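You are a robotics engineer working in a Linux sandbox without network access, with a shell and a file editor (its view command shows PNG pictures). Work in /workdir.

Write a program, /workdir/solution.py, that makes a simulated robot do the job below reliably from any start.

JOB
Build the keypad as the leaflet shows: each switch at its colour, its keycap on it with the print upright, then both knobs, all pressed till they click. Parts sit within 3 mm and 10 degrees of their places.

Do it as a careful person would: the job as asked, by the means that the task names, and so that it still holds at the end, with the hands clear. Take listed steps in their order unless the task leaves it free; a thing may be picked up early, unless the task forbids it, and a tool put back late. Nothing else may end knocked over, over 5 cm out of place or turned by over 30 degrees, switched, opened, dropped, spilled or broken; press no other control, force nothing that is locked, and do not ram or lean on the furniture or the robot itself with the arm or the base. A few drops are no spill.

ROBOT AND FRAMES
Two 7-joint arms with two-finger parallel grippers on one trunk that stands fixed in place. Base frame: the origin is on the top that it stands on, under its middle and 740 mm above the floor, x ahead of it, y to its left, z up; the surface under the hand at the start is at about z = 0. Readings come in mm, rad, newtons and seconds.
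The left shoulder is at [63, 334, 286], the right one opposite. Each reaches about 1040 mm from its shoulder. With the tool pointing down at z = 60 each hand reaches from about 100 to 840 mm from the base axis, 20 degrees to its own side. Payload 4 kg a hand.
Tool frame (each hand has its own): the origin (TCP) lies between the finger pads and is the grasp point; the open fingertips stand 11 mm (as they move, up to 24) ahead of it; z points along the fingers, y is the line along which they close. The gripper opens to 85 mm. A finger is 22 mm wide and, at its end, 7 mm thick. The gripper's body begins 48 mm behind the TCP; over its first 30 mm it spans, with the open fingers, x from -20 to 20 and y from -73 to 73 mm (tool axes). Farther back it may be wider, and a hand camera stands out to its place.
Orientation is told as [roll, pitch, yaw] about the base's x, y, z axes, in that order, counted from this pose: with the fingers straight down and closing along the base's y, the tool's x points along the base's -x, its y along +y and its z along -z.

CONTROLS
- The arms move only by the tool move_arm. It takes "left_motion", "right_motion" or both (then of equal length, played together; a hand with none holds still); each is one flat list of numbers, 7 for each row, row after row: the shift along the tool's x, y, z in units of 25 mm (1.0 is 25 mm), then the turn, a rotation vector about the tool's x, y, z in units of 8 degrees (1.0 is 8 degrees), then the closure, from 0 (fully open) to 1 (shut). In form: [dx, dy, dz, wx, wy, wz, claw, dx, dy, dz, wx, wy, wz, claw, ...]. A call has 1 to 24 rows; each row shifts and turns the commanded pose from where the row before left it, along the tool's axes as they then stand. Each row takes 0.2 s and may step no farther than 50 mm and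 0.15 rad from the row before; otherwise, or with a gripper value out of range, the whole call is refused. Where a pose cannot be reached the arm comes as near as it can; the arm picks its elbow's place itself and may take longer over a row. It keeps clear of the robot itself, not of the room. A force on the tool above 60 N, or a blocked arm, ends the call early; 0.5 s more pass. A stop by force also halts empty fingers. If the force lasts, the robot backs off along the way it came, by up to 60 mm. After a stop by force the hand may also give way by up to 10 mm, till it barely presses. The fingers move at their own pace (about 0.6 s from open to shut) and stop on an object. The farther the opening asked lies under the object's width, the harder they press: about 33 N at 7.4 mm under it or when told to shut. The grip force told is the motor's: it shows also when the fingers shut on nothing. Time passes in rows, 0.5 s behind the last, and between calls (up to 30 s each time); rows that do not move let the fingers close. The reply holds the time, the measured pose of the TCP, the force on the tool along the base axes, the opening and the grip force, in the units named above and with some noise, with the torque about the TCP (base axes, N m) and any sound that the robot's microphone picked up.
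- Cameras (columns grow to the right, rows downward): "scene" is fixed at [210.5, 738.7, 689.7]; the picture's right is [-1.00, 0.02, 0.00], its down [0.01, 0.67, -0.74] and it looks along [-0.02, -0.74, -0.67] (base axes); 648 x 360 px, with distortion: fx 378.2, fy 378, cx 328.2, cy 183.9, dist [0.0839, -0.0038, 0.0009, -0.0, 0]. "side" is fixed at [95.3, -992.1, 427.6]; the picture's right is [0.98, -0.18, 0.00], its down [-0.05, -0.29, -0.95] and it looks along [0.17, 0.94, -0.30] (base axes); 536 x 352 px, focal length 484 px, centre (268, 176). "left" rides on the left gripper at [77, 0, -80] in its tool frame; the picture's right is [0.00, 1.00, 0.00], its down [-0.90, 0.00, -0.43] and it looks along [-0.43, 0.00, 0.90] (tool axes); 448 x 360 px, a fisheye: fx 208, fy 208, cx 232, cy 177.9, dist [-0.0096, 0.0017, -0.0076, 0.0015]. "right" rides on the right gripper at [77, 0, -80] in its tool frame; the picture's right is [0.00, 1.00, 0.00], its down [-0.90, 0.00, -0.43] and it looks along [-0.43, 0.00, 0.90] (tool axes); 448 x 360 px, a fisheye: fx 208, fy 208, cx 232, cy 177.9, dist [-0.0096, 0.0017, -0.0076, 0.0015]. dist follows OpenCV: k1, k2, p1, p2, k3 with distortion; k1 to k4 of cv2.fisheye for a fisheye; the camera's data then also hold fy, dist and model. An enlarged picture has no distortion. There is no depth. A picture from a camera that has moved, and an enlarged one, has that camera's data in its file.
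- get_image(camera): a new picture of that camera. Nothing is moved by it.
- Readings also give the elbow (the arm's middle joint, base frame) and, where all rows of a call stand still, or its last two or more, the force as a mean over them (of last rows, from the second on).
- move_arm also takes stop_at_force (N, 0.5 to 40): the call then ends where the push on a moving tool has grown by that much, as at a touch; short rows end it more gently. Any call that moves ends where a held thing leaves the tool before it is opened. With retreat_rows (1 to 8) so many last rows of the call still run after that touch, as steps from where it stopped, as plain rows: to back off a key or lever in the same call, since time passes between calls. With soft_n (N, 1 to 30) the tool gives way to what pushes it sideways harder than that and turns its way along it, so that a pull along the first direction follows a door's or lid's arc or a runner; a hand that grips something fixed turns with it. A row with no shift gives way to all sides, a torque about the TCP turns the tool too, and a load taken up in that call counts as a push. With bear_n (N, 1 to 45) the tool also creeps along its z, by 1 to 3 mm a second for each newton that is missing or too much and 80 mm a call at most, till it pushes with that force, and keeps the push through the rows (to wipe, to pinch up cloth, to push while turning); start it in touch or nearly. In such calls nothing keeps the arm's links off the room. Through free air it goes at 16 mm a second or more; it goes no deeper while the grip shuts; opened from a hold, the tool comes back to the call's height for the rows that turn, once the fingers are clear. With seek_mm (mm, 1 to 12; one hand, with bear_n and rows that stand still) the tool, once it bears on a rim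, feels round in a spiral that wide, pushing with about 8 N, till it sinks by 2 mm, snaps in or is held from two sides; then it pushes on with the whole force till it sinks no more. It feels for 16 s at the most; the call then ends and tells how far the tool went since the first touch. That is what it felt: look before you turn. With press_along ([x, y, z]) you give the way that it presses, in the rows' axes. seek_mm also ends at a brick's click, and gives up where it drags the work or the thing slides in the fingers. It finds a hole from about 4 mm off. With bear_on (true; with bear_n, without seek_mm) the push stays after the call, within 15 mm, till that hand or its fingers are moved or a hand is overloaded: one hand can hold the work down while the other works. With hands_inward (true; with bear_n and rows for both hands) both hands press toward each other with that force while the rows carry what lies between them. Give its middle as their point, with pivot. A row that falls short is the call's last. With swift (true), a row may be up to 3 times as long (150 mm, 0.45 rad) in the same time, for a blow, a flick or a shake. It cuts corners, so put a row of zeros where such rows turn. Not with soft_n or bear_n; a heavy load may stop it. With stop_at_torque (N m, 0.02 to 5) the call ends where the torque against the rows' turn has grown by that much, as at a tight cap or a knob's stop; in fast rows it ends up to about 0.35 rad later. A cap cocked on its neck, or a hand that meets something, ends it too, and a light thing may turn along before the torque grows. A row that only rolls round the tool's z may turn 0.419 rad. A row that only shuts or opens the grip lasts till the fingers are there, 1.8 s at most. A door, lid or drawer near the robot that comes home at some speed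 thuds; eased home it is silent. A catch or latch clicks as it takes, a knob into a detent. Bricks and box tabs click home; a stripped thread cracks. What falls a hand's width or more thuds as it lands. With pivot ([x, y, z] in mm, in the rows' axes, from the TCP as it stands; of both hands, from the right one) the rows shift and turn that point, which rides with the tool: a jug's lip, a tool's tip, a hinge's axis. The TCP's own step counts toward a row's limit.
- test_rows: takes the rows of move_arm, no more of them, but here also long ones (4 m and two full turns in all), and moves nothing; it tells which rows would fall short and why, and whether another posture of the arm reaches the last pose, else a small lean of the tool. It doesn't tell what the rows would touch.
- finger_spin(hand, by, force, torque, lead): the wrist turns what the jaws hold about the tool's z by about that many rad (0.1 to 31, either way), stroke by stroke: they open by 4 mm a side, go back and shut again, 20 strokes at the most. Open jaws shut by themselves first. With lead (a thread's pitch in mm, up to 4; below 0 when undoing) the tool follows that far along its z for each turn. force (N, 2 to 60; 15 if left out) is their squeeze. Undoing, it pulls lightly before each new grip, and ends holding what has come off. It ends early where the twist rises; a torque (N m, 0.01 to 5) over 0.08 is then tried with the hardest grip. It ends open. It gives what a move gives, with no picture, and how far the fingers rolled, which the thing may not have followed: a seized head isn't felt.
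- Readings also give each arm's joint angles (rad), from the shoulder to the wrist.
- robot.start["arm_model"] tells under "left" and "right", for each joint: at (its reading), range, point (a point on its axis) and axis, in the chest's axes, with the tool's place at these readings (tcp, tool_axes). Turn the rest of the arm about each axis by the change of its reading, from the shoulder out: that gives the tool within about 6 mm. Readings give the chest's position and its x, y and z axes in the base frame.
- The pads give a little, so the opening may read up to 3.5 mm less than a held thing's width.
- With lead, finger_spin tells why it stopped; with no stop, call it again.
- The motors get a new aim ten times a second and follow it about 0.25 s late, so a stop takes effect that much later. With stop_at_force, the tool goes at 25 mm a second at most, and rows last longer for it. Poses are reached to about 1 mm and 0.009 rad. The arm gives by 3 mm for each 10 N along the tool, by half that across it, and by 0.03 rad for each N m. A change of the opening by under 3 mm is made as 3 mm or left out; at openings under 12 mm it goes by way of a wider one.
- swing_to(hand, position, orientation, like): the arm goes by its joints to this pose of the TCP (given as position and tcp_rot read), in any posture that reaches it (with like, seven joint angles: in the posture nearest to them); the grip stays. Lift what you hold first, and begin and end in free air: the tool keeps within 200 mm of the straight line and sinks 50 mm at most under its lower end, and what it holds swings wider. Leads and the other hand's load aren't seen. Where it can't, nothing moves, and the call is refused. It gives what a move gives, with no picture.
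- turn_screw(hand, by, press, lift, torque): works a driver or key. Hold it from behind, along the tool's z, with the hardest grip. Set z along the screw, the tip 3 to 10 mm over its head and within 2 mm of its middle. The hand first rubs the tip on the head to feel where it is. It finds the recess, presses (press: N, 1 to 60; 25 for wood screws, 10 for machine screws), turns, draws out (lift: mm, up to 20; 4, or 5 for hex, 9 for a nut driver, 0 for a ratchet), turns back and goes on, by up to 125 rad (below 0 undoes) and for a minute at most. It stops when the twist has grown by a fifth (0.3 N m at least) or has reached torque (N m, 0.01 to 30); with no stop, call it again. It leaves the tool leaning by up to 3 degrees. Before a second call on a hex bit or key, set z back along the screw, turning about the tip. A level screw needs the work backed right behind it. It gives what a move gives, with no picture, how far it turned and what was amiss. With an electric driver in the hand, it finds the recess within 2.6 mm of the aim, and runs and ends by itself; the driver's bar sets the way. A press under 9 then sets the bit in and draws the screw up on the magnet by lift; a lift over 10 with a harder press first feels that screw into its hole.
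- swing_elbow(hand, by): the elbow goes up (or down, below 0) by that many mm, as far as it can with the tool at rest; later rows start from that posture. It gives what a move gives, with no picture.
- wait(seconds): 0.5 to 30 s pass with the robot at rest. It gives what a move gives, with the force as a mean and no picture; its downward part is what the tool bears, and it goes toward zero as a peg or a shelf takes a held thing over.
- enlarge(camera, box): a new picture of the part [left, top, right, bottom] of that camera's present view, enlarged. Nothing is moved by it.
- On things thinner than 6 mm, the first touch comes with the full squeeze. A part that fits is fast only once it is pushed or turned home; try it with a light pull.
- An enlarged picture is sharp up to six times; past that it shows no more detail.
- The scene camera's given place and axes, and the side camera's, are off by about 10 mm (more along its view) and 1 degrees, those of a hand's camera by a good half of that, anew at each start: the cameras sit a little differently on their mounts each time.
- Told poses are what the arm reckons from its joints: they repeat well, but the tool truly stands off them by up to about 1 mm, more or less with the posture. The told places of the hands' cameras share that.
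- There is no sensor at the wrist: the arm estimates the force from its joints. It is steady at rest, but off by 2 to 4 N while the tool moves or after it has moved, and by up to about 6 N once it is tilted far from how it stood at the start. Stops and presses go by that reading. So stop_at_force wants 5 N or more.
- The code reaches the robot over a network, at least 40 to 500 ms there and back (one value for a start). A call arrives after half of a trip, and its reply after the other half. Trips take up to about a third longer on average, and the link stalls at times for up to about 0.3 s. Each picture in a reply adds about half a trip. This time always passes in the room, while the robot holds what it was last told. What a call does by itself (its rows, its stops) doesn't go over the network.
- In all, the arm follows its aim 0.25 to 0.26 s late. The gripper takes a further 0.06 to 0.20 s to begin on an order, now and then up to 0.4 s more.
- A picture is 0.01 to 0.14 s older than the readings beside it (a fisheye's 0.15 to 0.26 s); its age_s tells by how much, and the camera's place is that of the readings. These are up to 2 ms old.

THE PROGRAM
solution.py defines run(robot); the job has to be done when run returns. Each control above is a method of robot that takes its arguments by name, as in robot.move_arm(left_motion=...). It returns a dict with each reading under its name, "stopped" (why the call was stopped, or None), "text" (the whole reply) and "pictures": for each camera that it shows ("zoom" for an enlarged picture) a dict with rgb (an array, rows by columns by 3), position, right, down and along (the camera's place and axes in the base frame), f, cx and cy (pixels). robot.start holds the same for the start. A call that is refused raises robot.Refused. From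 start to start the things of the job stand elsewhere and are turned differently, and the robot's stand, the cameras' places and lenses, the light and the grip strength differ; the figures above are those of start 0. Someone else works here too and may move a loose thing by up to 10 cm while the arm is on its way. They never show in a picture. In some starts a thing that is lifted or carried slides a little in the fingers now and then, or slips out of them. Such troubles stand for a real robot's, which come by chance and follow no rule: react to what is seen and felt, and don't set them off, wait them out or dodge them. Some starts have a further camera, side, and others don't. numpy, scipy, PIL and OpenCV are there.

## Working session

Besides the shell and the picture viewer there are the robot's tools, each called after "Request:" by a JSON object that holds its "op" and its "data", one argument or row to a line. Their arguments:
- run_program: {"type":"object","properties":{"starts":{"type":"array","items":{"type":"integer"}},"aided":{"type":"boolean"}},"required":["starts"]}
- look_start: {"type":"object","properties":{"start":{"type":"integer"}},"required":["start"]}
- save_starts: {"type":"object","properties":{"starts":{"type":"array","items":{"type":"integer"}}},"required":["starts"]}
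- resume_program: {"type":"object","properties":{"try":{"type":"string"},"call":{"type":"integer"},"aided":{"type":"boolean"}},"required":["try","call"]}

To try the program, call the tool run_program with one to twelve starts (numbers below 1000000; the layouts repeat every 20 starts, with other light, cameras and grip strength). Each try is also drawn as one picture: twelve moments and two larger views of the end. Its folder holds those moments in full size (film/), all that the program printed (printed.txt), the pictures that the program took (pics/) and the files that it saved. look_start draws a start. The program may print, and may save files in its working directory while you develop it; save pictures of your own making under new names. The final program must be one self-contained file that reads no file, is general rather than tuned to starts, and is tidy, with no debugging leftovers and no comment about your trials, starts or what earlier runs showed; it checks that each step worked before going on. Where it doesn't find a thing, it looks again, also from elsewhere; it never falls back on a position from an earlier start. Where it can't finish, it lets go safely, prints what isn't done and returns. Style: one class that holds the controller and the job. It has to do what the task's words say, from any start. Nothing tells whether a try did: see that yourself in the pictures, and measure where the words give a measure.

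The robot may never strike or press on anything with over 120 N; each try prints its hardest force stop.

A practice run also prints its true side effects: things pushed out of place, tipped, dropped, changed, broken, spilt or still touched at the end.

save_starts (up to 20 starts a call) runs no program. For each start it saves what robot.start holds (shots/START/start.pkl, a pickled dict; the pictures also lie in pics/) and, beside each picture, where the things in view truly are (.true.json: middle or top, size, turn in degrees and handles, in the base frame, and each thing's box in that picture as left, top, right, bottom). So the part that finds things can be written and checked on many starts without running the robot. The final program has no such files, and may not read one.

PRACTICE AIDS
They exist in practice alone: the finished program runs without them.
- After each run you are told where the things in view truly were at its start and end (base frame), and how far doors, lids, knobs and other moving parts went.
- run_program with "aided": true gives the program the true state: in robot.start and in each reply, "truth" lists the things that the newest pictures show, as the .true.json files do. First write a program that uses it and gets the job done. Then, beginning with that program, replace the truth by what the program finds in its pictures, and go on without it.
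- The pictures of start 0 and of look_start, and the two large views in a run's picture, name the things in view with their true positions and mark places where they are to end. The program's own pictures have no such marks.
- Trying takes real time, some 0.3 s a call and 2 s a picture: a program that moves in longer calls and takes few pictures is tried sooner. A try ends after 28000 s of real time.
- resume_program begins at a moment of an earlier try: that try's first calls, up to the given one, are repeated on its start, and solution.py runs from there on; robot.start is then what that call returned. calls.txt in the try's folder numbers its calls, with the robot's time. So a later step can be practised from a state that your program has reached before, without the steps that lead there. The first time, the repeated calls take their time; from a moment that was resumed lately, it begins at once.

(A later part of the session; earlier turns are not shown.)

```bash
cd /workdir && sed -n 1,520p solution.py
```

```text
from contextlib import suppress
from functools import lru_cache
from itertools import chain, combinations, islice, product
from operator import itemgetter
from types import SimpleNamespace as Record

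import cv2
import numpy as np
from numpy.linalg import inv, norm
from scipy.cluster.hierarchy import fclusterdata
from scipy.spatial import ConvexHull, cKDTree
from scipy.spatial.transform import Rotation

UP = np.array([0.0, 0.0, 1.0])


def turn(vector):
    return Rotation.from_rotvec(vector).as_matrix()


def about(axis, degrees):
    return turn(np.eye(3)["xyz".index(axis)] * np.radians(degrees))


def pose(rotation=np.eye(3), position=(0, 0, 0)):
    frame = np.eye(4)
    frame[:3, :3], frame[:3, 3] = rotation, position
    return frame


def shift(x=0.0, y=0.0, z=0.0):
    return pose(position=(x, y, z))


def apply(frame, points):
    return np.asarray(points, float) @ frame[:3, :3].T + frame[:3, 3]


def unit(vectors):
    vectors = np.asarray(vectors, float)
    return vectors / (norm(vectors, axis=-1, keepdims=True) + 1e-12)


def angle(a, b):
    """Degrees between two directions."""
    return np.degrees(np.arccos(np.clip((unit(a) * unit(b)).sum(-1), -1, 1)))


def twist(a, b):
    """Degrees between the orientations of two frames."""
    return np.degrees(np.arccos(np.clip((np.trace(a[:3, :3].T @ b[:3, :3]) - 1) / 2, -1, 1)))


def gap(a, b):
    return norm(a[:3, 3] - b[:3, 3])


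def alike(a, b, distance, degrees):
    return gap(a, b) < distance and twist(a, b) < degrees


def square(half_x, half_y, z, at=(0, 0)):
    return [(at[0] + sx * half_x, at[1] + sy * half_y, z) for sx, sy in ((1, 1), (-1, 1), (-1, -1), (1, -1))]


def circle(radius, z, at=(0, 0), sides=32):
    angles = np.arange(sides) * 2 * np.pi / sides
    return [(at[0] + radius * np.cos(a), at[1] + radius * np.sin(a), z) for a in angles]


def rounded(half_x, half_y, radius, z, steps=4):
    corners = []
    for quarter, (x, y, _) in enumerate(square(half_x - radius, half_y - radius, z)):
        for a in (quarter + np.linspace(0, 1, steps)) * np.pi / 2:
            corners.append((x + radius * np.cos(a), y + radius * np.sin(a), z))
    return corners


def solid(*rings):
    """The convex body round some points: its corners, face planes and edges."""
    points = np.vstack(rings).astype(float)
    hull = ConvexHull(points)
    edges = []
    for i, (face, neighbours) in enumerate(zip(hull.simplices, hull.neighbors)):
        for k, j in enumerate(neighbours):
            first, second = hull.equations[i, :3], hull.equations[j, :3]
            if j > i and first @ second < 0.9999:
                edges.append((*points[np.delete(face, k)], first, second))
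    return Record(corners=points[hull.vertices], planes=np.unique(hull.equations.round(6), axis=0), edges=edges)


def shape(solids, outlines=(), spacing=1.0):
    """A model to fit: points along its edges, each with its direction and the normals on either side."""
    edges = [edge for body in solids for edge in body.edges]
    for outline in outlines:
        outline = np.array(outline, float)
        edges += [(a, b, UP, UP) for a, b in zip(outline, np.roll(outline, -1, 0))]
    marks = []
    for a, b, first, second in edges:
        count = max(1, round(norm(b - a) / spacing))
        marks += [(a + (b - a) * (k + 0.5) / count, unit(b - a), first, second) for k in range(count)]
    corners = np.vstack([body.corners for body in solids]) if solids else np.zeros((0, 3))
    return Record(solids=solids, marks=np.array(marks), corners=corners)


def planes_at(frame, solids):
    return [body.planes @ inv(frame) for body in solids]


def hidden(points, eye, planes, slack=0.12):
    """Which sight lines from the eye to the points pass through a convex body."""
    start = points @ planes[:, :3].T + planes[:, 3] + slack
    rate = planes[:, :3] @ eye + planes[:, 3] + slack - start
    crossing = -start / np.where(abs(rate) < 1e-9, 1e-9, rate)
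    enter = np.where(rate <= -1e-9, crossing, 0).max(-1)
    leave = np.where(rate > -1e-9, crossing, 1).min(-1)
    return np.maximum(enter, 0) < np.minimum(leave, 1)


def tip_reach(opening):
    """How far the fingertips stand ahead of the TCP."""
    return np.interp(opening, [16, 28, 40, 60, 85], [24.3, 23.7, 22.5, 19.0, 10.9])


def pad_solids(opening):
    tip = tip_reach(opening)
    profile = [(x, tip - 11 + y) for x, y, _ in rounded(11, 11, 4.7, 0, 5)[:10]] + [(-11, tip - 37.5), (11, tip - 37.5)]
    return [solid([(x, side * (opening / 2 + y), z) for x, z in profile for y in layer])
            for side in (-1, 1) for layer in ((0, 1.4), (1.4, 6.6))]


def link_solids(opening):
    """The links behind the pads."""
    half, tip = opening / 2, tip_reach(opening)
    profile = [(11, half + 6.6, tip - 13), (11, half + 15, tip - 20), (13.5, half + 30, tip - 45),
               (19.5, half + 1, tip - 39), (19.5, half + 13, tip - 39), (20, 5, -62), (14, 60 + half * 0.3, -62)]
    return [solid([(front * x, side * y, z) for x, y, z in profile for front in (-1, 1)]) for side in (-1, 1)]


def frustum(*levels):
    return solid(*[square(half, half, z) for half, z in levels])


def barrel(*levels, at=(0, 0)):
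    return solid(*[circle(radius, z, at) for radius, z in levels])


MOUNT = pose(about("y", -25.5) @ about("z", 90), (77, 0, -80.3))
DOWN = np.diag([-1.0, 1.0, -1.0])
WIDE, GAPE, TIP = 85.0, 30.0, 24.3
WRIST, UPPER_ARM, FOREARM = 309.0, 421.0, 314.0
REGRIP = 12.0
SHOULDERS = {"left": np.array([60.0, 330.0, 286.0]), "right": np.array([60.0, -330.0, 286.0])}
HAND_BODY = [solid(square(20, 73, -52), square(20, 73, -100)),
             solid(circle(40, -80, sides=8), circle(50, -160, sides=8), circle(60, -WRIST - 40, sides=8)),
             solid(square(45, 28, -68, (65, 0)), square(45, 28, -200, (65, 0)))]
STATIONS = ((210, -15), (80, -15), (80, 30), (190, 30), (290, 30))
OTHER_STATIONS = ((440, -10), (290, -25), (140, -30), (40, 5), (140, 20), (290, 10), (440, 25))

# For each colour: its hue, how far the hue may stray, and the least saturation.
HUES = {"red": (2, 10, 0.36), "orange": (23, 11, 0.48), "yellow": (48, 13, 0.48), "green": (130, 24, 0.28),
        "teal": (179, 20, 0.3), "blue": (223, 20, 0.34), "purple": (270, 24, 0.28), "pink": (-23, 14, 0.24)}
COLOURS = tuple(HUES)
BLACK = 0.53  # the greatest brightness of a knob, beside that of the table
CLOSE = 2.2  # pixels per mm from which on a picture tells a shadow from an edge
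PLATE = 22.0
HOLES = dict(zip(COLOURS, [(x, y) for y in (25, -23) for x in (-54, -32, -10, 12)]))
BARS = {colour: (x, y - 13.75) for colour, (x, y) in HOLES.items()}
SHAFTS = ((50, 24), (50, -24))

SWITCH = shape([frustum((7.8, 8.3), (7.8, 9.35)),
                frustum((7.45, 8.8), (6.48, 14.0), (6.15, 14.5), (5.6, 14.72)),
                solid(square(2, 0.55, 14), square(2, 0.55, 18.45)),
                solid(square(0.55, 2, 14), square(0.55, 2, 18.45)),
                frustum((5.9, 3.35), (6.93, 4.9), (6.93, 8.8)),
                barrel((1.95, 0), (1.95, 4))], spacing=0.8)
CAP = shape([frustum((9, 0), (7.4, 9.3))], spacing=0.8)
KNOB = shape([barrel((9.8, 0), (9.8, 15.8), (9.1, 16.5))], [circle(7.5, 16.51)], spacing=0.8)
CASE = [solid(rounded(75, 48, 6, 0, 3), rounded(75, 48, 6, PLATE, 3))] + [
    solid(circle(3.2, PLATE, at, 8), circle(3.2, 35.5, at, 8)) for at in SHAFTS]
STRIP = [solid(square(90.5, 45.5, -5), square(90.5, 45.5, 6))]
TRAY = [solid(square(90.5, 45.5, -5), square(90.5, 45.5, 4))] + [
    solid(square(87.5, 8.5, 0, (0, y)), square(87.5, 8.5, 12, (0, y))) for y in (-23.5, 23.5)]
LEAFLET_TOP = 275.0

# For each kind of part: its model, its hull and the solids that have its colour; the height of its base when seated,
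# how far over that it hovers, and how far over that it rests before it is pressed; the heights above its base at which
# the fingertips may hold it; the height of its widest part; its symmetry, and the turns at which it may be seated;
# and the tilts at which it lies still, each with how far off that it may be let go.
KINDS = {
    "switch": Record(name="switch", model=SWITCH, hull=solid(SWITCH.corners), tinted=SWITCH.solids[:4],
                     seat=13.7, hover=11, loose=3.2, tips=(10.5, 11.6), waist=8.8, period=90, spins=range(0, 360, 90),
                     rests={0: 4, 39: 6, 76: 15, 104: 15, 138: 8}),
    "keycap": Record(name="keycap", model=CAP, hull=CAP.solids[0], tinted=CAP.solids,
                     seat=28.4, hover=8, loose=3.2, tips=(2.7, 4.2, 5.7), waist=3.0, period=90, spins=[0],
                     rests={0: 30, 100: 12, 180: 25}),
    "knob": Record(name="knob", model=KNOB, hull=solid(circle(10, 0, sides=12), circle(10, 16.5, sides=12)),
                   tinted=KNOB.solids, seat=25.0, hover=13, loose=4.5, tips=(5.0, 8.0), waist=8.2, period=30,
                   spins=range(0, 360, 30), rests={0: 25, 90: 15, 180: 25})}
STEPS = [Record(kind=KINDS[name], colour=colour, at=at)
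         for name in ("switch", "keycap") for colour, at in HOLES.items()]
STEPS += [Record(kind=KINDS["knob"], colour="black", at=at) for at in SHAFTS]
ANY_PART = solid(circle(15, 0, sides=8), circle(15, 28, sides=8))


def new_part(colour, place, belief):
    return Record(colour=colour, place=place, belief=belief, kind=None, frame=None, tried=[], landed=[])


def among(thing, things):
    return any(thing is other for other in things)


def moved(body, frame):
    return solid(apply(frame, body.corners))


@lru_cache(maxsize=4)
def assembly(seated):
    """The model of the case with some parts on it, each given by the name of its kind and its place."""
    solids = [moved(body, shift(*at, KINDS[name].seat)) for name, at in seated
              for body in KINDS[name].tinted[:2 if name == "switch" and ("keycap", at) in seated else None]]
    outlines = [square(7.05, 7.05, PLATE, at) for at in HOLES.values() if ("switch", at) not in seated]
    outlines += [square(7, 2.25, PLATE, at) for at in BARS.values()] + [rounded(75, 48, 6, PLATE)]
    return shape(solids, outlines, spacing=2.5)


def project(view, points):
    """Pixels and depths of base-frame points."""
    local = apply(inv(view.camera), points)
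    depth = np.maximum(local[..., 2], 1e-3)
    return local[..., :2] / depth[..., None] * view.f + view.centre, depth


def sight(view, pixels):
    pixels = (np.asarray(pixels, float) - view.centre) / view.f
    return unit(np.concatenate([pixels, np.ones_like(pixels[..., :1])], -1) @ view.camera[:3, :3].T)


def at_height(eye, rays, z):
    return eye + rays * (z - eye[2]) / rays[..., 2:]


def sample(image, pixels):
    pixels = np.asarray(pixels, np.float32)
    return cv2.remap(image, pixels[..., 0], pixels[..., 1], cv2.INTER_LINEAR, borderMode=cv2.BORDER_REPLICATE)


def visible_marks(view, model, frame, screens=()):
    """The model's edge points that show in a view, with their pixels and the directions across their edges."""
    marks = model.marks
    eye = apply(inv(frame), view.camera[:3, 3])
    towards = unit(eye - marks[:, 0])
    first, second = (towards * marks[:, 2]).sum(1), (towards * marks[:, 3]).sum(1)
    bend = (marks[:, 2] * marks[:, 3]).sum(1)
    marks = marks[(np.maximum(first, second) > 0.03) & ((first * second < 0) | (bend < 0.6) | (bend > 0.9999))]
    for body in model.solids:
        marks = marks[~hidden(marks[:, 0], eye, body.planes)]
    for planes in [*view.screens, *screens]:
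        marks = marks[~hidden(marks[:, 0], eye, planes @ frame, slack=-0.5)]
    pixels, depth = project(view, apply(frame, marks[:, 0]))
    along = unit(project(view, apply(frame, marks[:, 0] + 0.1 * marks[:, 1]))[0] - pixels)
    inside = (depth > 20) & (pixels > 4).all(1) & (pixels < np.array(view.light.shape[1::-1]) - 5).all(1)
    return marks[inside, 0], pixels[inside], along[inside, ::-1] * [1, -1], depth[inside]


def find_edges(view, pixels, across, reach):
    """How far across each point the picture's edge lies (pixels), and how strong it is."""
    steps = np.arange(-np.ceil(reach) - 1.25, np.ceil(reach) + 1.3, 0.5)
    line = pixels[:, None] + steps[:, None] * across[:, None]
    along = across[:, None, ::-1] * [1.5, -1.5]
    profile = sum(sample(view.light, line + k * along) for k in (-1, 0, 1)) / 3
    slope = norm(profile[:, 3:] - profile[:, :-3], axis=2)
    steps = (steps[3:] + steps[:-3]) / 2
    peaks = (slope[:, 1:-1] >= slope[:, 2:]) & (slope[:, 1:-1] >= slope[:, :-2])
    best = (np.sqrt(slope[:, 1:-1]) * peaks * np.exp(-0.5 * (steps[1:-1] / reach) ** 2)).argmax(1) + 1
    rows = np.arange(len(pixels))
    before, peak, after = (slope[rows, best + k] for k in (-1, 0, 1))
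    fraction = np.clip(0.5 * (before - after) / np.minimum(before - 2 * peak + after, -1e-6), -1, 1)
    strength = peak * peaks[rows, best - 1] / (profile.mean((1, 2)) + 0.08)
    return steps[best] + 0.5 * fraction, strength


def fit_pose(views, model, frame, reaches, spread=(3, 3, 3, 15, 15, 15), screens=()):
    """Moves a model till its edges lie on the pictures' edges.

    reaches are the search widths in mm, round by round; spread is the doubt about the first guess in mm and
    degrees along the model's axes. Returns the pose and the share of the model's edges that were found.
    """
    guess, share = frame, 0.0
    doubt = np.r_[spread[:3], np.radians(spread[3:])]
    for reach in reaches:
        found = []
        for view in views:
            points, pixels, across, depth = visible_marks(view, model, frame, screens)
            if len(points) > 5:
                grain = np.median(depth) / view.f
                offset, strength = find_edges(view, pixels, across, max(reach / grain, 1.5))
                weight = np.clip(strength / 0.15, 0, 1) ** 2
                found.append((view, points, across, (pixels * across).sum(1) + offset, weight, grain))
        if not found:
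            return frame, 0.0
        for _ in range(3):
            change = inv(guess) @ frame
            normal = np.diag(doubt ** -2)
            pull = -np.r_[change[:3, 3], Rotation.from_matrix(change[:3, :3]).as_rotvec()] / doubt ** 2
            agree = []
            for view, points, across, line, weight, grain in found:
                relative = inv(view.camera) @ frame
                local = apply(relative, points)
                flat = local[:, :2] / local[:, 2:]
                miss = (((flat * view.f + view.centre) * across).sum(1) - line) * grain
                rate = np.c_[across, -(across * flat).sum(1)] * (view.f * grain / local[:, 2:]) @ relative[:3, :3]
                rate = np.c_[rate, np.cross(points, rate)]
                noise = 0.08 + 0.4 * grain
                trust = weight / (1 + (miss / max(noise, reach / 4)) ** 2) / (2 * noise) ** 2
                normal += rate.T @ (rate * trust[:, None])
                pull -= rate.T @ (trust * miss)
                agree.append(np.sqrt(weight) * np.exp(-0.5 * (miss / (1.5 * noise)) ** 2))
            step = np.linalg.solve(normal, pull)
            frame = frame @ pose(turn(step[3:]), step[:3])
        share = float(np.concatenate(agree).mean())
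    return frame, share


def grid(*axes):
    return np.stack(np.meshgrid(*axes, indexing="ij"), -1).reshape(-1, len(axes)).astype(float)


def span(reach, step):
    return np.arange(-reach, reach + step / 2, step)


def best_shifts(views, model, frame, shifts, blur, count=1, screens=()):
    """The shifts of a model that lay most of its edges on the pictures' edges, well apart and best first."""
    score = np.zeros(len(shifts))
    for view in views:
        points, _, across, depth = visible_marks(view, model, frame, screens)
        if len(points) > 5:
            some = slice(None, None, 1 + len(points) // 120)
            width = max(blur * view.f / np.median(depth), 0.8)
            soft = cv2.GaussianBlur(view.light, (0, 0), width)
            pixels = project(view, apply(frame, points[some]) + shifts[:, None])[0]
            ahead, behind = (sample(soft, pixels + way * width * across[some]) for way in (1, -1))
            score += np.minimum(norm(ahead - behind, axis=2) / (ahead + behind + 0.1).mean(2), 0.25).sum(1)
    found = []
    for _ in range(count):
        found.append(shift(*shifts[score.argmax()]) @ frame)
        score[norm(shifts - shifts[score.argmax()], axis=1) < 4 * blur] = -1
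    return found


def best_fit(fits):
    return max(fits, key=lambda fit: fit[1])


def find_mount(views):
    """The true place of a hand camera on its tool, from pictures of the open finger pads."""
    views = [Record(**{**vars(view), "camera": MOUNT, "screens": ()}) for view in views]
    pads = shape(pad_solids(WIDE + 0.1))
    shifts = grid(span(18, 1.5), span(18, 1.5), span(33, 1.5)) @ MOUNT[:3, :3].T

    def fit(guess):
        return fit_pose(views, pads, guess, (1.5, 1, 0.7, 0.5, 0.4, 0.3), (5, 5, 5, 0.8, 0.8, 0.8))

    frame, _ = best_fit(map(fit, best_shifts(views, pads, np.eye(4), shifts, 0.7, 6)))
    frame, share = best_fit(fit(shift(*(frame[:3, 3] + step))) for step in np.vstack([np.eye(3), -np.eye(3), UP * 0]))
    return inv(frame) @ MOUNT, share


def new_view(picture, tool, opening, arm):
    """A picture with its camera's place, its pixels per mm on the table, and what of the hand stands in its way."""
    light = cv2.GaussianBlur((picture["rgb"].astype(np.float32) / 255) ** 1.6, (0, 0), 0.7)
    fingers = pad_solids(opening) + link_solids(opening) + HAND_BODY[:1]
    view = Record(rgb=picture["rgb"], light=light, f=picture["f"], centre=np.array([picture["cx"], picture["cy"]]),
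                  camera=tool @ arm.mount, screens=planes_at(tool, fingers), arm=arm, tones=None)
    view.eye = view.camera[:3, 3]
    view.scale = view.f / norm(at_height(view.eye, sight(view, [224, 224]), 10) - view.eye)
    view.open = cv2.erode(1 - paint(view, tool, fingers), np.ones((5, 5), np.uint8), borderValue=0)
    return view


def fill(mask, pixels, value=1):
    corners = np.clip(pixels * 16, -2e5, 2e5).round().astype(np.int32)
    return cv2.fillConvexPoly(mask, cv2.convexHull(corners), value, shift=4)


def paint(view, frame, solids):
    """The mask of the pixels that some solids cover."""
    mask = np.zeros(view.rgb.shape[:2], np.uint8)
    for body in solids:
        pixels, depth = project(view, apply(frame, body.corners))
        if (depth > 5).any():
            fill(mask, pixels)
    return mask


def shows(view, points):
    """Which points lie in the picture and not behind the hand."""
    pixels, depth = project(view, points)
    cells = np.clip(pixels, 0, np.array(view.open.shape[::-1]) - 1).astype(int)
    return (depth > 20) & (view.open[cells[..., 1], cells[..., 0]] > 0)


def table_colour(views):
    """The colour in which one camera sees the bare table in front of the robot."""
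    points = grid(np.arange(120, 400, 7), span(200, 7), [0])
    return np.median(np.vstack([sample(view.rgb, project(view, points)[0][:, None])[shows(view, points), 0]
                                for view in views]), axis=0)


def balanced(view):
    return cv2.GaussianBlur(view.rgb.astype(np.float32), (0, 0), 0.8) / np.float32(view.arm.white)


def disc(width):
    return cv2.getStructuringElement(cv2.MORPH_ELLIPSE, (width, width))


def shadows(value):
    """The mask of the pixels that fade smoothly into the light, with no edge in between."""
    level = np.log(cv2.GaussianBlur(value, (0, 0), 1) + 0.03)
    smooth = cv2.morphologyEx(level, cv2.MORPH_GRADIENT, np.ones((3, 3))) < 0.05
    regions = cv2.connectedComponents(np.uint8(smooth), connectivity=4)[1]
    return cv2.dilate(np.uint8(np.isin(regions, regions[smooth & (value > BLACK)])), disc(7))


def tones(view):
    """For each of the parts' colours, the mask of its pixels."""
    if view.tones is None:
        hue, saturation, value = cv2.split(cv2.cvtColor(balanced(view), cv2.COLOR_RGB2HSV))
        view.tones = {colour: (abs(wrap(hue - middle)) < width) & (saturation > least) & (value > 0.2)
                      for colour, (middle, width, least) in HUES.items()}
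        view.tones["black"] = (value < BLACK) & ~np.any(list(view.tones.values()), axis=0)
        if view.scale > CLOSE:
            view.tones["black"] &= shadows(value) == 0
        view.tones = {colour: mask.astype(np.uint8) & view.open for colour, mask in view.tones.items()}
    return view.tones


def blobs(view, colour, known=()):
    """The patches of a colour that could be a part on the table, apart from some known bodies of that colour."""
    mask = cv2.medianBlur(tones(view)[colour] & (1 - paint(view, np.eye(4), known)), 3)
    least = 120 if colour == "black" else 18
    bridge = disc(2 * int(np.clip(1.2 * view.scale, 1, 12)) + 1)
    mask = cv2.morphologyEx(mask, cv2.MORPH_CLOSE, bridge)
    if colour == "black" and view.scale > CLOSE:
        mask = cv2.morphologyEx(filled(mask), cv2.MORPH_OPEN, bridge)
    border = 1 - cv2.erode(view.open, np.ones((5, 5), np.uint8), borderValue=0)
    found = []
    for outline in cv2.findContours(mask, cv2.RETR_EXTERNAL, cv2.CHAIN_APPROX_NONE)[0]:
        hull = cv2.convexHull(outline)[:, 0].astype(float)
        moments = cv2.moments(np.float32(hull))
        if moments["m00"] < 6:
            continue
        ray = sight(view, [moments["m10"] / moments["m00"], moments["m01"] / moments["m00"]])
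        if ray[2] > -0.3:
            continue
        place = at_height(view.eye, ray, 12)
        rays = sight(view, hull)
        rim = view.eye + rays * (norm(place - view.eye) / (rays @ ray))[:, None]
        area = norm(np.cross(rim - place, np.roll(rim, 1, 0) - place).sum(0)) / 2
        if least < area < 750 and norm(rim - place, axis=1).max() < 22:
            found.append(Record(view=view, colour=colour, hull=hull, ray=ray, place=place, area=area,
                                whole=not border[outline[:, 0, 1], outline[:, 0, 0]].any()))
    return found


def meet(eyes, rays):
    """The point nearest to some sight lines, and how far the worst of them misses it."""
    across = np.eye(3) - rays[..., :, None] * rays[..., None, :]
    point = np.linalg.solve(across.sum(-3) + 1e-9 * np.eye(3), (across @ eyes[..., None]).sum(-3))[..., 0]
    return point, norm(np.cross(point[..., None, :] - eyes, rays), axis=-1).max(-1)


def in_sight(point, eye, obstacles):
    return not any(hidden(point[None], eye, body.planes)[0] for body in obstacles)


def find_spots(views, colour, known, obstacles):
    """The places where some views show a small thing of one colour, each with the share of them that do."""
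    seen = [blob for view in views for blob in blobs(view, colour, known)
            if blob.whole and in_sight(blob.place, view.eye, obstacles)]
    spots = []
    while seen:
        places = np.array([blob.place for blob in seen])
        close = norm(places[:, None] - places, axis=2) < 12
        members = close[close.sum(1).argmax()]
        place = places[members].mean(0)
        watchers = sum(shows(view, place + grid([-12, 12], [-12, 12], [0])).all() for view in views)
        spots.append(new_part(colour, place, min(members.sum() / max(watchers, 2), 1)))
        seen = [blob for blob, member in zip(seen, members) if not member]
    return spots


def stereo_points(views):
    """Points of textured things that two views from different places agree on."""
    finder, matcher = cv2.SIFT_create(400, contrastThreshold=0.03), cv2.BFMatcher()
    features = []
    for view in views:
        keys, codes = finder.detectAndCompute(cv2.cvtColor(view.rgb, cv2.COLOR_RGB2GRAY),
                                              cv2.erode(view.open, np.ones((15, 15), np.uint8)))
        if len(keys) > 3:
            features.append((view.eye, sight(view, [key.pt for key in keys]), codes))
    points = [np.zeros((0, 3))]
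    for (eye, rays, codes), (other_eye, other_rays, other_codes) in combinations(features, 2):
        pairs = 60 < norm(eye - other_eye) < 330 and [
            (best.queryIdx, best.trainIdx) for best, second in matcher.knnMatch(codes, other_codes, 2)
            if best.distance < 0.75 * second.distance]
        if pairs:
            first, second = np.array(pairs).T
            point, miss = meet(np.array([eye, other_eye]), np.stack([rays[first], other_rays[second]], 1))
            ahead = ((point - eye) * rays[first]).sum(1) > 60
            points.append(point[(miss < 1.2) & ahead & (angle(rays[first], other_rays[second]) > 7)])
    points = np.vstack(points)
    return points[np.unique((points / 3).round(), axis=0, return_index=True)[1]]


def obstacle(body, frame=np.eye(4)):
    corners = apply(frame, body.corners)
```

```bash
cd /workdir && sed -n 520,1000p solution.py
```

```text
    corners = apply(frame, body.corners)
    return Record(planes=body.planes @ inv(frame), low=corners.min(0), high=corners.max(0))


def grown(body, margin):
    return Record(planes=body.planes - [0, 0, 0, margin], low=body.low - margin, high=body.high + margin)


def half_space(plane):
    """The obstacle that lies behind a plane."""
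    return Record(planes=plane[None], low=np.full(3, -np.inf), high=np.full(3, np.inf))


def depth_in(body, points):
    """How deep points lie inside an obstacle; below zero outside it."""
    return -(points @ body.planes[:, :3].T + body.planes[:, 3]).max(-1)


@lru_cache(maxsize=None)
def hand_points(opening, closed):
    """Points all over a hand whose pads move between two openings, with the room that each of them needs."""
    groups = [(pad_solids(width), 2.5, 0.7) for width in {opening, (opening + closed) / 2, closed}]
    groups += [(link_solids(opening), 6, 2.5), (HAND_BODY, 20, 6)]
    points = [shape(solids, spacing=spacing).marks[:, 0] for solids, spacing, _ in groups]
    room = np.concatenate([np.full(len(some), group[2]) for some, group in zip(points, groups)])
    points = np.vstack(points)
    keep = np.unique((points / 1.5).round(), axis=0, return_index=True)[1]
    return points[keep], room[keep]


def clearance(points, room, obstacles, enough=10.0):
    """The least spare room between some points and the table or any obstacle."""
    least = min(enough, (points[:, 2] - room).min())
    reach = enough + room.max()
    low, high = points.min(0) - reach, points.max(0) + reach
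    for body in obstacles:
        if least >= 0 and (body.low < high).all() and (body.high > low).all():
            near = ((points > body.low - reach) & (points < body.high + reach)).all(1)
            if near.any():
                least = min(least, -(depth_in(body, points[near]) + room[near]).max())
    return least


def wrap(degrees):
    return (degrees + 180) % 360 - 180


def heading(vector):
    return np.degrees(np.arctan2(vector[1], vector[0]))


def swing(a, b):
    """The shortest turn from one direction to another, as a rotation vector."""
    return unit(np.cross(a, b)) * np.radians(angle(a, b))


def tool_at(position, yaw, lean=(0, 0, 0)):
    """A tool pose whose camera stands toward the yaw, leaning by a rotation vector."""
    return pose(turn(lean) @ about("z", yaw + 180) @ DOWN, position)


def posture(shoulder, tool):
    """A tool pose as an arm with its elbow up sees it: the joints' places, the bearing, and the roll from that."""
    forward, along = tool[:3, 0], tool[:3, 2]
    wrist = tool[:3, 3] - along * WRIST
    stretch = norm(wrist - shoulder)
    way = (wrist - shoulder) / stretch
    rise = (UP - way * way[2]) / np.sqrt(1.000001 - way[2] ** 2)
    ahead = (UPPER_ARM ** 2 - FOREARM ** 2 + stretch ** 2) / (2 * stretch)
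    elbow = shoulder + way * ahead + rise * np.sqrt(max(UPPER_ARM ** 2 - ahead ** 2, 0))
    roll = wrap(heading(forward + along * forward[2] / (1 - along[2])) - heading(way))
    return Record(wrist=wrist, elbow=elbow, stretch=stretch, bearing=heading(way), roll=roll)


def forearm_room(arm, elbow, wrist):
    """How far three points on the middle line of a forearm are from all that it has to keep off."""
    points = elbow + np.array([[0], [0.35], [0.7]]) * (wrist - elbow)
    return np.min([-depth_in(body, points) for body in arm.bounds], axis=0)


def strain(arm, tool):
    """How awkward a pose is for an arm; infinite out of its reach, or where its links would touch something.

    A tool that leans outward close to the trunk is awkward too: it draws the elbow back, toward the mast.
    """
    held = posture(arm.shoulder, tool)
    if not 248 < held.stretch < 728 or norm((held.wrist - arm.shoulder)[:2]) < 100:
        return np.inf
    bend, lean = np.degrees(np.arccos(np.clip([(held.wrist - held.elbow) @ tool[:3, 2] / FOREARM, -tool[2, 2]], -1, 1)))
    room, rear = forearm_room(arm, held.elbow, held.wrist).min(), held.wrist - tool[:3, 2] * FOREARM
    if bend > 114 or room < 35:
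        return np.inf
    excess = np.array([(abs(held.roll) - 110) / 35, (bend - 90) / 20, (35 - bend) / 15, (150 - room) / 50,
                       (310 - held.stretch) / 40, (held.stretch - 620) / 70, (held.stretch - 680) / 13, -rear[0] / 50])
    return (np.maximum(excess, 0) ** 2).sum() + (lean / 35) ** 2


def best_first(options, refine):
    """What comes of refining some options, cheapest first. Both come with their cost; refining can only add to it."""
    ready = []
    for cost, option in sorted((entry for entry in options if entry[0] < np.inf), key=itemgetter(0)):
        while ready and ready[0][0] <= cost:
            yield ready.pop(0)
        ready += [(cost + extra, result) for extra, result in refine(*option) if extra < np.inf]
        ready.sort(key=itemgetter(0))
    yield from ready


def between(a, b, step, degrees):
    """Poses along the straight way from one pose to another, that one included."""
    count = max(1, int(np.ceil(max(gap(a, b) / step, twist(a, b) / degrees))))
    spin = Rotation.from_matrix(a[:3, :3].T @ b[:3, :3]).as_rotvec()
    return [pose(a[:3, :3] @ turn(spin * t), a[:3, 3] * (1 - t) + b[:3, 3] * t)
            for t in np.arange(1, count + 1) / count]


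def subdivide(start, path, step=42, degrees=8):
    return [frame for a, b in zip([start, *path], path) for frame in between(a, b, step, degrees)]


def transit(shoulder, start, goal, rolls, height, bow):
    """A way up to a height, across and down, that rolls the wrist as given and keeps it off the shoulder."""
    first, last = posture(shoulder, start), posture(shoulder, goal)
    heights = max(start[2, 3], height), max(goal[2, 3], height)
    leans = swing(-UP, start[:3, 2]), swing(-UP, goal[:3, 2])
    count = int(np.clip(np.ceil(max(abs(rolls[1] - rolls[0]) / 45, gap(start, goal) / 130)), 2, 7))
    path = []
    for t in np.linspace(0, 1, count + 1):
        def blend(a, b):
            return a * (1 - t) + b * t
        offset = (blend(first.wrist, last.wrist) - shoulder + bow * min(1, 3 * t, 3 - 3 * t))[:2]
        least = min(275, blend(*(norm((end.wrist - shoulder)[:2]) for end in (first, last))))
        offset = unit(offset) * max(norm(offset), least)
        frame = tool_at((0, 0, blend(*heights)), heading(offset) + blend(*rolls), blend(*leans))
        frame[:2, 3] = shoulder[:2] + offset + frame[:2, 2] * WRIST
        path.append(frame)
    return path


def ways_out(tool):
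    """Poses to which the tool may first draw back, if it cannot rise from where it is."""
    return ([tool] + [tool @ shift(z=-back) for back in (50, 110)]
            + [shift(*aside) @ tool for reach in (40, 80) for aside in circle(reach, 5, sides=8)])


def distinct(start, path):
    """A path without the poses that the next one repeats, or that it starts from."""
    return [a for a, b in zip(path, path[1:]) if not alike(a, b, 2, 2) and not alike(a, start, 2, 2)] + path[-1:]


def motion_rows(start, frames, opening):
    rows = []
    for a, b in zip([start, *frames], frames):
        step = inv(a) @ b
        spin = Rotation.from_matrix(step[:3, :3]).as_rotvec(degrees=True)
        rows += [*step[:3, 3] / 25, *spin / 8, 1 - opening / WIDE]
    return [float(value) for value in rows]


def station(shoulder, offset, tilt):
    """A pose high over the table, with the wrist so far to the arm's own side and the camera ahead."""
    frame = tool_at((0, 0, 0), 0, (0, -np.radians(tilt), 0))
    frame[:3, 3] = [330, np.copysign(offset, shoulder[1]), 680] + frame[:3, 2] * WRIST
    return frame


def vantages(point, least_back):
    """Pairs of poses that show a point from two sides, each with how poorly it does."""
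    leans = [(0, 0, 0)] + circle(0.35, 0, sides=8) + circle(0.7, 0, sides=8)
    for yaw, lean, back, side in product(range(0, 360, 30), leans, (least_back, least_back + 70), (-1, 1)):
        frame = tool_at(point, yaw, lean) @ shift(z=-back)
        pair = frame @ shift(-85, side * 55, -80), frame @ shift(0, 0, -60)
        slant = max(angle((tool @ MOUNT)[:3, 3] - point, UP) for tool in pair)
        yield (slant / 45) ** 4 + norm(lean) + back / 45, pair


MAST = obstacle(solid(circle(24, 110, sides=8), circle(24, 900, (-212, 0), 8)))
ROBOT_BODY = [MAST] + [obstacle(solid(*rings)) for rings in (
    [circle(48, 0, sides=12), circle(48, 90, sides=12)],
    [square(95, 27, 88, (-17, 0)), square(95, 27, 113, (-17, 0))],
    *([circle(48, 0, at, 12), circle(48, 330, at, 12)] for at in SHOULDERS.values()))]


def clusters(points, link):
    """The larger groups of points that hang together."""
    labels = fclusterdata(points, link, "distance") if len(points) > 1 else []
    return [points[labels == label] for label in set(labels) if (labels == label).sum() >= 20]


def leaning_sheet(points):
    """The corners of the sheet that most of some points lie on, the two on the table first."""
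    trios = points[np.random.default_rng(0).integers(len(points), size=(300, 3))]
    normals = unit(np.cross(trios[:, 1] - trios[:, 0], trios[:, 2] - trios[:, 0]))
    flat = abs(((points - trios[:, :1]) * normals[:, None]).sum(2)) < 7
    sheet = points[flat[(flat.sum(1) * (norm(normals[:, :2], axis=1) > 0.6)).argmax()]]
    middle = sheet.mean(0)
    normal = np.linalg.svd(sheet - middle)[2][2]
    level = unit(np.cross(UP, normal * np.sign(normal @ ([250, 0, 400] - middle))))
    slope = np.cross(normal, level)
    slope *= np.sign(slope[2])
    if len(sheet) < 0.4 * len(points) or slope[2] < 0.5:
        return None
    along, ends = (sheet - middle) @ level, (np.array([0, LEAFLET_TOP]) - middle[2]) / slope[2]
    return middle + grid(ends, [along.min() - 25, along.max() + 25]) @ [slope, level]


def find_obstacles(points, case):
    """Convex bodies round the leaflets and other things on the table, and the walls behind the leaflets."""
    points = points[(points[:, 2] > 28) & (points[:, 2] < 420) & (norm(points[:, :2] - case[:2, 3], axis=1) > 120)]
    points = points[cKDTree(points).query_ball_point(points, 32, return_length=True) > 3]
    sheets = [sheet for sheet in map(leaning_sheet, clusters(points[points[:, 2] > 70], 85)) if sheet is not None]
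    bodies = [obstacle(solid(sheet, sheet * [1, 1, 0] - UP)) for sheet in sheets]
    for body in bodies:
        points = points[depth_in(body, points) < -50]
    bodies += [obstacle(solid(group, group * [1, 1, 0] - UP))
               for group in clusters(points[points[:, 2] < 120], 45)]
    backs = [unit(np.cross(UP, sheet[1] - sheet[0])) for sheet in sheets]
    return bodies, [np.r_[-back, sheet[0] @ back + 220] for back, sheet in zip(backs, sheets)]


def has_rails(views, frame):
    """Whether a holder at a pose shows two dark grooves along it."""
    lines = apply(frame, grid(span(70, 5), [-23.5, 0, 23.5], [8])).reshape(-1, 3, 3)
    for view in views:
        whole = shows(view, lines).all(1)
        if whole.sum() > 12:
            left, middle, right = np.percentile(sample(view.light, project(view, lines[whole])[0]).mean(2), 75, axis=0)
            if min(left, right) < 0.6 * middle:
                return True
    return False


def patches(views, height, test, least):
    """The outlines, at a height, of the patches at least so wide that pass a test of colours in most views of them."""
    places = grid(np.arange(0, 850, 2), span(600, 2), [height]).reshape(425, -1, 3)
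    votes = sum(shows(view, places) * np.where(test(sample(balanced(view), project(view, places)[0])), 1, -1)
                for view in views)
    mask = cv2.morphologyEx(filled(np.uint8(votes > 0)), cv2.MORPH_OPEN, np.ones((least // 2, least // 2)))
    return [places[outline[:, 0, 1], outline[:, 0, 0]]
            for outline in cv2.findContours(mask, cv2.RETR_EXTERNAL, cv2.CHAIN_APPROX_SIMPLE)[0]]


def is_beige(colours):
    return abs(colours[..., 2] - 0.76 * colours[..., 0]) < 0.16 * colours[..., 0]


def is_busy(colours):
    grey = colours.mean(2)
    return (grey < 0.5) | (cv2.morphologyEx(grey, cv2.MORPH_GRADIENT, np.ones((5, 5))) > 0.3 * grey)


def find_holders(views):
    """Convex bodies round the beige trays and strips that parts are laid out on."""
    bodies = []
    for outline in patches(views, 5, is_beige, 10):
        middle, size, degrees = cv2.minAreaRect(np.float32(outline[:, :2]))
        if norm(np.sort(size) - (84, 174)) < 14:
            frame = pose(about("z", degrees + 90 * np.argmax(size)), (*middle, 0))
            bodies += [obstacle(body, frame) for body in (TRAY if has_rails(views, frame) else STRIP)]
    return bodies


def find_clutter(views, known):
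    """Convex bodies round the low things of other jobs: what is larger than a part, and apart from all known bodies."""
    outlines = [outline * [1, 1, 0] for outline in patches(views, 18, is_busy, 42)]
    return [grown(obstacle(solid(outline, outline + 36 * UP)), 5) for outline in outlines
            if all(depth_in(body, np.vstack([outline, outline.mean(0)])).max() < -10 for body in known)]


def find_case(views, seated):
    """The case's pose, from the pattern of its colours and then from its edges, and how well the edges fit."""
    marks = {}
    for colour, at in HOLES.items():
        marks[colour] = ((*at, 33) if ("keycap", at) in seated else (*at, 27) if ("switch", at) in seated
                         else (*BARS[colour], PLATE))
    seen = [blob for view in views for colour in COLOURS for blob in blobs(view, colour)]
    if len(seen) < 4:
        return None, 0.0
    local = np.array([marks[blob.colour] for blob in seen])
    places = np.array([at_height(blob.view.eye, blob.ray, marks[blob.colour][2]) for blob in seen])
    colours = np.array([[blob.colour == colour for colour in COLOURS] for blob in seen])
    apart = norm(local[:, None] - local, axis=2)
    guesses = []
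    for a, b in np.argwhere(np.triu((apart > 40) & (abs(apart - norm(places[:, None] - places, axis=2)) < 5))):
        frame = pose(about("z", heading(places[b] - places[a]) - heading(local[b] - local[a])))
        frame[:2, 3] = (places[[a, b]] - apply(frame, local[[a, b]])).mean(0)[:2]
        agree = np.exp(-0.5 * (norm(apply(frame, local) - places, axis=1) / 3.5) ** 2)
        guesses.append((frame, np.sqrt(agree @ colours).sum()))
    if not guesses:
        return None, 0.0
    frame, _ = best_fit(guesses)
    middle = apply(frame, np.array(list(marks.values())))
    return fit_case(sorted(views, key=lambda view: -shows(view, middle).sum() * view.f / gap(view.camera, frame))[:3],
                    seated, frame)


def fit_case(views, seated, guess):
    """The case's pose near a guess, and the share of its edges that were found."""
    model = assembly(seated)
    shifts = grid(span(7, 0.7), span(7, 0.7), [0])
    guesses = [frame for degrees in (0, -3, 3)
               for frame in best_shifts(views, model, guess @ pose(about("z", degrees)), shifts, 0.7)]
    return best_fit(fit_pose(views, model, frame, (2, 1.3, 0.8, 0.5, 0.3), (2, 2, 1, 0.3, 0.3, 4)) for frame in guesses)


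def case_patches(case, seated, colour):
    """Bodies round what has a part's colour on the case."""
    places = SHAFTS if colour == "black" else [HOLES[colour]]
    bodies = [solid(square(11, 11, PLATE, at), square(10, 10, KINDS[name].seat + 17, at))
              for name, at in seated if at in places]
    flats = ([square(9, 9, PLATE, at) for at in HOLES.values()] if colour == "black"
             else [square(8.5, 3.7, PLATE, BARS[colour])])
    return [moved(body, case) for body in bodies + [solid(flat, flat - UP) for flat in flats]]


def bare_places(views, places, radius):
    """Which places show as bare table all round, in the views that see them."""
    ring = np.array([point for share in (0.2, 0.5, 0.75, 1) for point in circle(radius * share, 0, sides=16)])
    points = places[:, None] + ring
    bare, watchers = np.zeros(len(places)), np.zeros(len(places))
    for view in views:
        whole = shows(view, points).all(1)
        if whole.any():
            colours = sample(balanced(view), project(view, points[whole])[0])
            grey = colours.mean(2)
            plain = (np.ptp(colours, axis=2) < 0.12 * grey).all(1) & (grey.min(1) > 0.72 * grey.max(1))
            bare[whole] += plain & (grey.min(1) > 0.55)
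            watchers += whole
    return (bare >= 2) & (bare > 0.6 * watchers)


def kinds_of(colour):
    return [KINDS["knob"]] if colour == "black" else [KINDS["switch"], KINDS["keycap"]]


@lru_cache(maxsize=None)
def attitudes(name):
    """Orientations that cover all the ways in which a kind of part can lie."""
    found = []
    for tilt in range(0, 181, 9):
        for bearing in np.linspace(0, 360, max(1, round(40 * np.sin(np.radians(tilt)))), endpoint=False):
            found += [about("z", bearing) @ about("y", tilt) @ about("z", spin)
                      for spin in range(0, 1 if name == "knob" else 90, 9)]
    return np.array(found)


@lru_cache(maxsize=None)
def tinted_points(name):
    """Points on the coloured body of a part; and, for many directions, which of them show from there."""
    kind = KINDS[name]
    points = np.unique(np.vstack([shape(kind.tinted[:1], spacing=4).marks[:, 0].round(1),
                                  solid(*[body.corners for body in kind.tinted]).corners]), axis=0)
    directions = np.unique(attitudes(name)[:, :, 2].round(4), axis=0)
    showing = np.ones((len(directions), len(points)), bool)
    for (row, direction), body in product(enumerate(directions), kind.model.solids[len(kind.tinted):]):
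        showing[row] &= ~hidden(points, direction * 170, body.planes)
    return points, cKDTree(directions), showing


def rough_poses(kind, seen, place):
    """For each range of tilts, the pose of a part whose coloured outline is most like some blobs."""
    points, directions, showing = tinted_points(kind.name)
    rotations = attitudes(kind.name)
    across, spare = [], []
    for blob in seen:
        eye, way = blob.view.eye, unit(place - blob.view.eye)
        rays = sight(blob.view, blob.hull)
        rim = eye + rays * (norm(place - eye) / (rays @ way))[:, None] - place
        across.append(np.array(circle(1, 0, sides=20)) @ turn(swing(UP, way)).T)
        reach = np.float32(across[-1] @ rotations) @ np.float32(points.T)
        reach -= np.float32(99) * ~showing[directions.query(-way @ rotations)[1], None]
        spare.append((rim @ across[-1].T).max(0) - reach.max(2))
    across, spare = np.vstack(across), np.hstack(spare)
    shifts = spare @ np.linalg.pinv(across).T
    misfit = np.sqrt(0.1 + (spare - shifts @ across.T) ** 2).mean(1)
    bands = np.digitize(angle(rotations[:, :, 2], UP), (4, 22, 40, 65, 94, 120, 150, 176))
    return [pose(rotations[best], place + shifts[best])
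            for best in (np.where(bands == band, misfit, np.inf).argmin() for band in range(9))]


def resting_poses(kind, views, place):
    """The poses near a place in which a knob can come to rest; its outline tells little of how it is turned."""
    turns = [about("y", 0), about("y", 180)] + [about("z", bearing) @ about("y", 90) for bearing in range(0, 360, 24)]
    return [frame for rotation in turns for frame in best_shifts(
        views, kind.model, pose(rotation, place) @ shift(z=-kind.waist), grid(*[span(4, 1)] * 3), 0.9)]


def inlay_sign(views, frame):
    """Above zero if a knob's bright inlay shows at its top end or is missing at the other; below if the reverse."""
    score = 0
    for view, (height, way) in product(views, ((16.5, 1), (0, -1))):
        rings = apply(frame, np.array([circle(5.5, height), circle(8.4, height)]))
        facing = way * unit(view.eye - rings.mean((0, 1))) @ frame[:3, 2]
        if facing > 0.15:
            inner, rim = np.median(sample(view.light, project(view, rings)[0]).mean(2), axis=1) + 0.01
            score += way * facing * np.clip(np.log(inner / rim) - 0.35, -0.35, 0.7)
    return score


def filled(mask):
    outlines = cv2.findContours(mask, cv2.RETR_EXTERNAL, cv2.CHAIN_APPROX_SIMPLE)[0]
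    return cv2.drawContours(np.zeros_like(mask), outlines, -1, 1, -1)


def overlap(view, colour, kind, frame):
    """How well the pixels of a colour match the coloured body of a part at a pose, from 0 to 1."""
    expected = paint(view, frame, kind.tinted)
    if apply(inv(frame), view.eye)[2] < kind.waist:
        expected &= 1 - paint(view, frame, kind.model.solids[len(kind.tinted):])
    around = paint(view, frame @ shift(z=kind.waist) @ np.diag([1.3, 1.3, 1.3, 1]) @ shift(z=-kind.waist), [kind.hull])
    expected, found = filled(expected & view.open), filled(cv2.medianBlur(tones(view)[colour], 3) & around)
    return (expected & found).sum() / max((expected | found).sum(), 1)


def is_upright(frame):
    return angle(frame[:3, 2], UP) < 2.5


def fit_part(views, colour, kind, guess, sway=12):
    """A part's pose near a guess, and how well it explains the pictures, from 0 to 1. What stands upright stays so."""
    lean = 0.05 if is_upright(guess) else sway
    frame, share = fit_pose(views, kind.model, guess, (2, 1.3, 0.8, 0.5, 0.4, 0.3), (3, 3, 3, lean, lean, sway))
    if kind.name == "knob" and inlay_sign(views, frame) < 0:
        share *= 0.6
    return frame, np.sqrt(share * np.mean([overlap(view, colour, kind, frame) for view in views]))


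def identify(colour, kinds, seen):
    """Which of some kinds of part blobs from different sides show, at what pose, and how sure that is."""
    place, _ = meet(np.array([blob.view.eye for blob in seen]), np.array([blob.ray for blob in seen]))
    views = [blob.view for blob in seen]
    guesses = [(kind, guess) for kind in kinds for guess in rough_poses(kind, seen, place)]
    guesses += [(kind, guess) for kind in kinds if kind.name == "knob" for guess in resting_poses(kind, views, place)]
    fits = [(kind, *fit_part(views, colour, kind, guess), is_upright(guess)) for kind, guess in guesses]
    fits = [(kind, *fit_part(views, colour, kind, frame), upright)
            for kind, frame, sureness, upright in sorted(fits, key=lambda fit: -fit[2] - 0.1 * fit[3])[:4]]
    return max(fits, key=lambda fit: fit[2] + 0.06 * fit[3])[:3]


def print_upright(views, frame):
    """A keycap's pose, turned so that its print reads along x; and how clearly the print's M shows that."""
    face = grid(-span(6.6, 0.2), span(6.6, 0.2), [9.3])[:, [1, 0, 2]].reshape(67, 67, 3)
    letter = np.zeros((41, 45), np.float32)
    cv2.polylines(letter, [np.array([(9, 35), (9, 5), (22, 33), (35, 5), (35, 35)])], False, 1, 6)
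    letter = cv2.GaussianBlur(letter, (0, 0), 1.5)
    score = np.zeros(4)
    for view in views:
        if angle(view.eye - frame[:3, 3], frame[:3, 2]) < 65 and shows(view, apply(frame, face)).all():
            top = sample(view.light, project(view, apply(frame, face))[0])
            ink = cv2.copyMakeBorder(norm(top - np.median(top, axis=(0, 1)), axis=2), *[6] * 4, cv2.BORDER_CONSTANT)
            score += [cv2.matchTemplate(np.rot90(ink, k)[15:64, 4:55].copy(), letter, cv2.TM_CCOEFF_NORMED).max()
                      for k in range(4)]
    ranked = np.sort(score)
    return frame @ pose(about("z", -90 * score.argmax())), ranked[3] - ranked[2]


def new_grip(tool, settled, cost, lifts, seats):
    return Record(tool=tool, settled=settled, cost=cost, lifts=lifts, seats=seats, holds=None)


def grips(kind, frame, rough):
    """The ways to set the fingers on a part that lies at a pose; if rough, also those that turn it as they shut.

    Each has the tool's pose, the part's pose once it is squeezed, a measure of how poor a way it is, by how much the
    fingers may stay short of that pose, and whether the part can be put in from there without being set down first.
    """
    waist = apply(frame, (0, 0, kind.waist))
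    turns = [frame @ pose(about("z", spin)) for spin in range(0, 360, kind.period)]
    if angle(frame[:3, 2], UP) < 62:
        for turned in turns:
            tool = turned @ pose(DOWN, (0, 0, kind.tips[0] + TIP))
            yield new_grip(tool, frame, 0, np.subtract(kind.tips, kind.tips[0]), True)
    axes = [(turned[:3, 1], 1.5) for turned in turns] + [(frame[:3, 2], 6), (-frame[:3, 2], 6)] * rough
    for (axis, cost), skew in product(axes, (0, -15, 15, -30, 30) if rough else (0,)):
        if abs(axis[2]) < 0.65:
            level = axis * [1, 1, 0]
            settled = pose(about("z", skew) @ turn(swing(axis, level)), waist) @ shift(*-waist) @ frame
            for tilt in range(-30, 61, 15):
                tool = pose(about("z", heading(level) + skew - 90) @ DOWN @ about("y", tilt), waist) @ shift(z=3 - TIP)
                yield new_grip(tool, settled, cost + 6 * abs(axis[2]) + abs(skew) / 5, (0, 2.5, 5), False)
```

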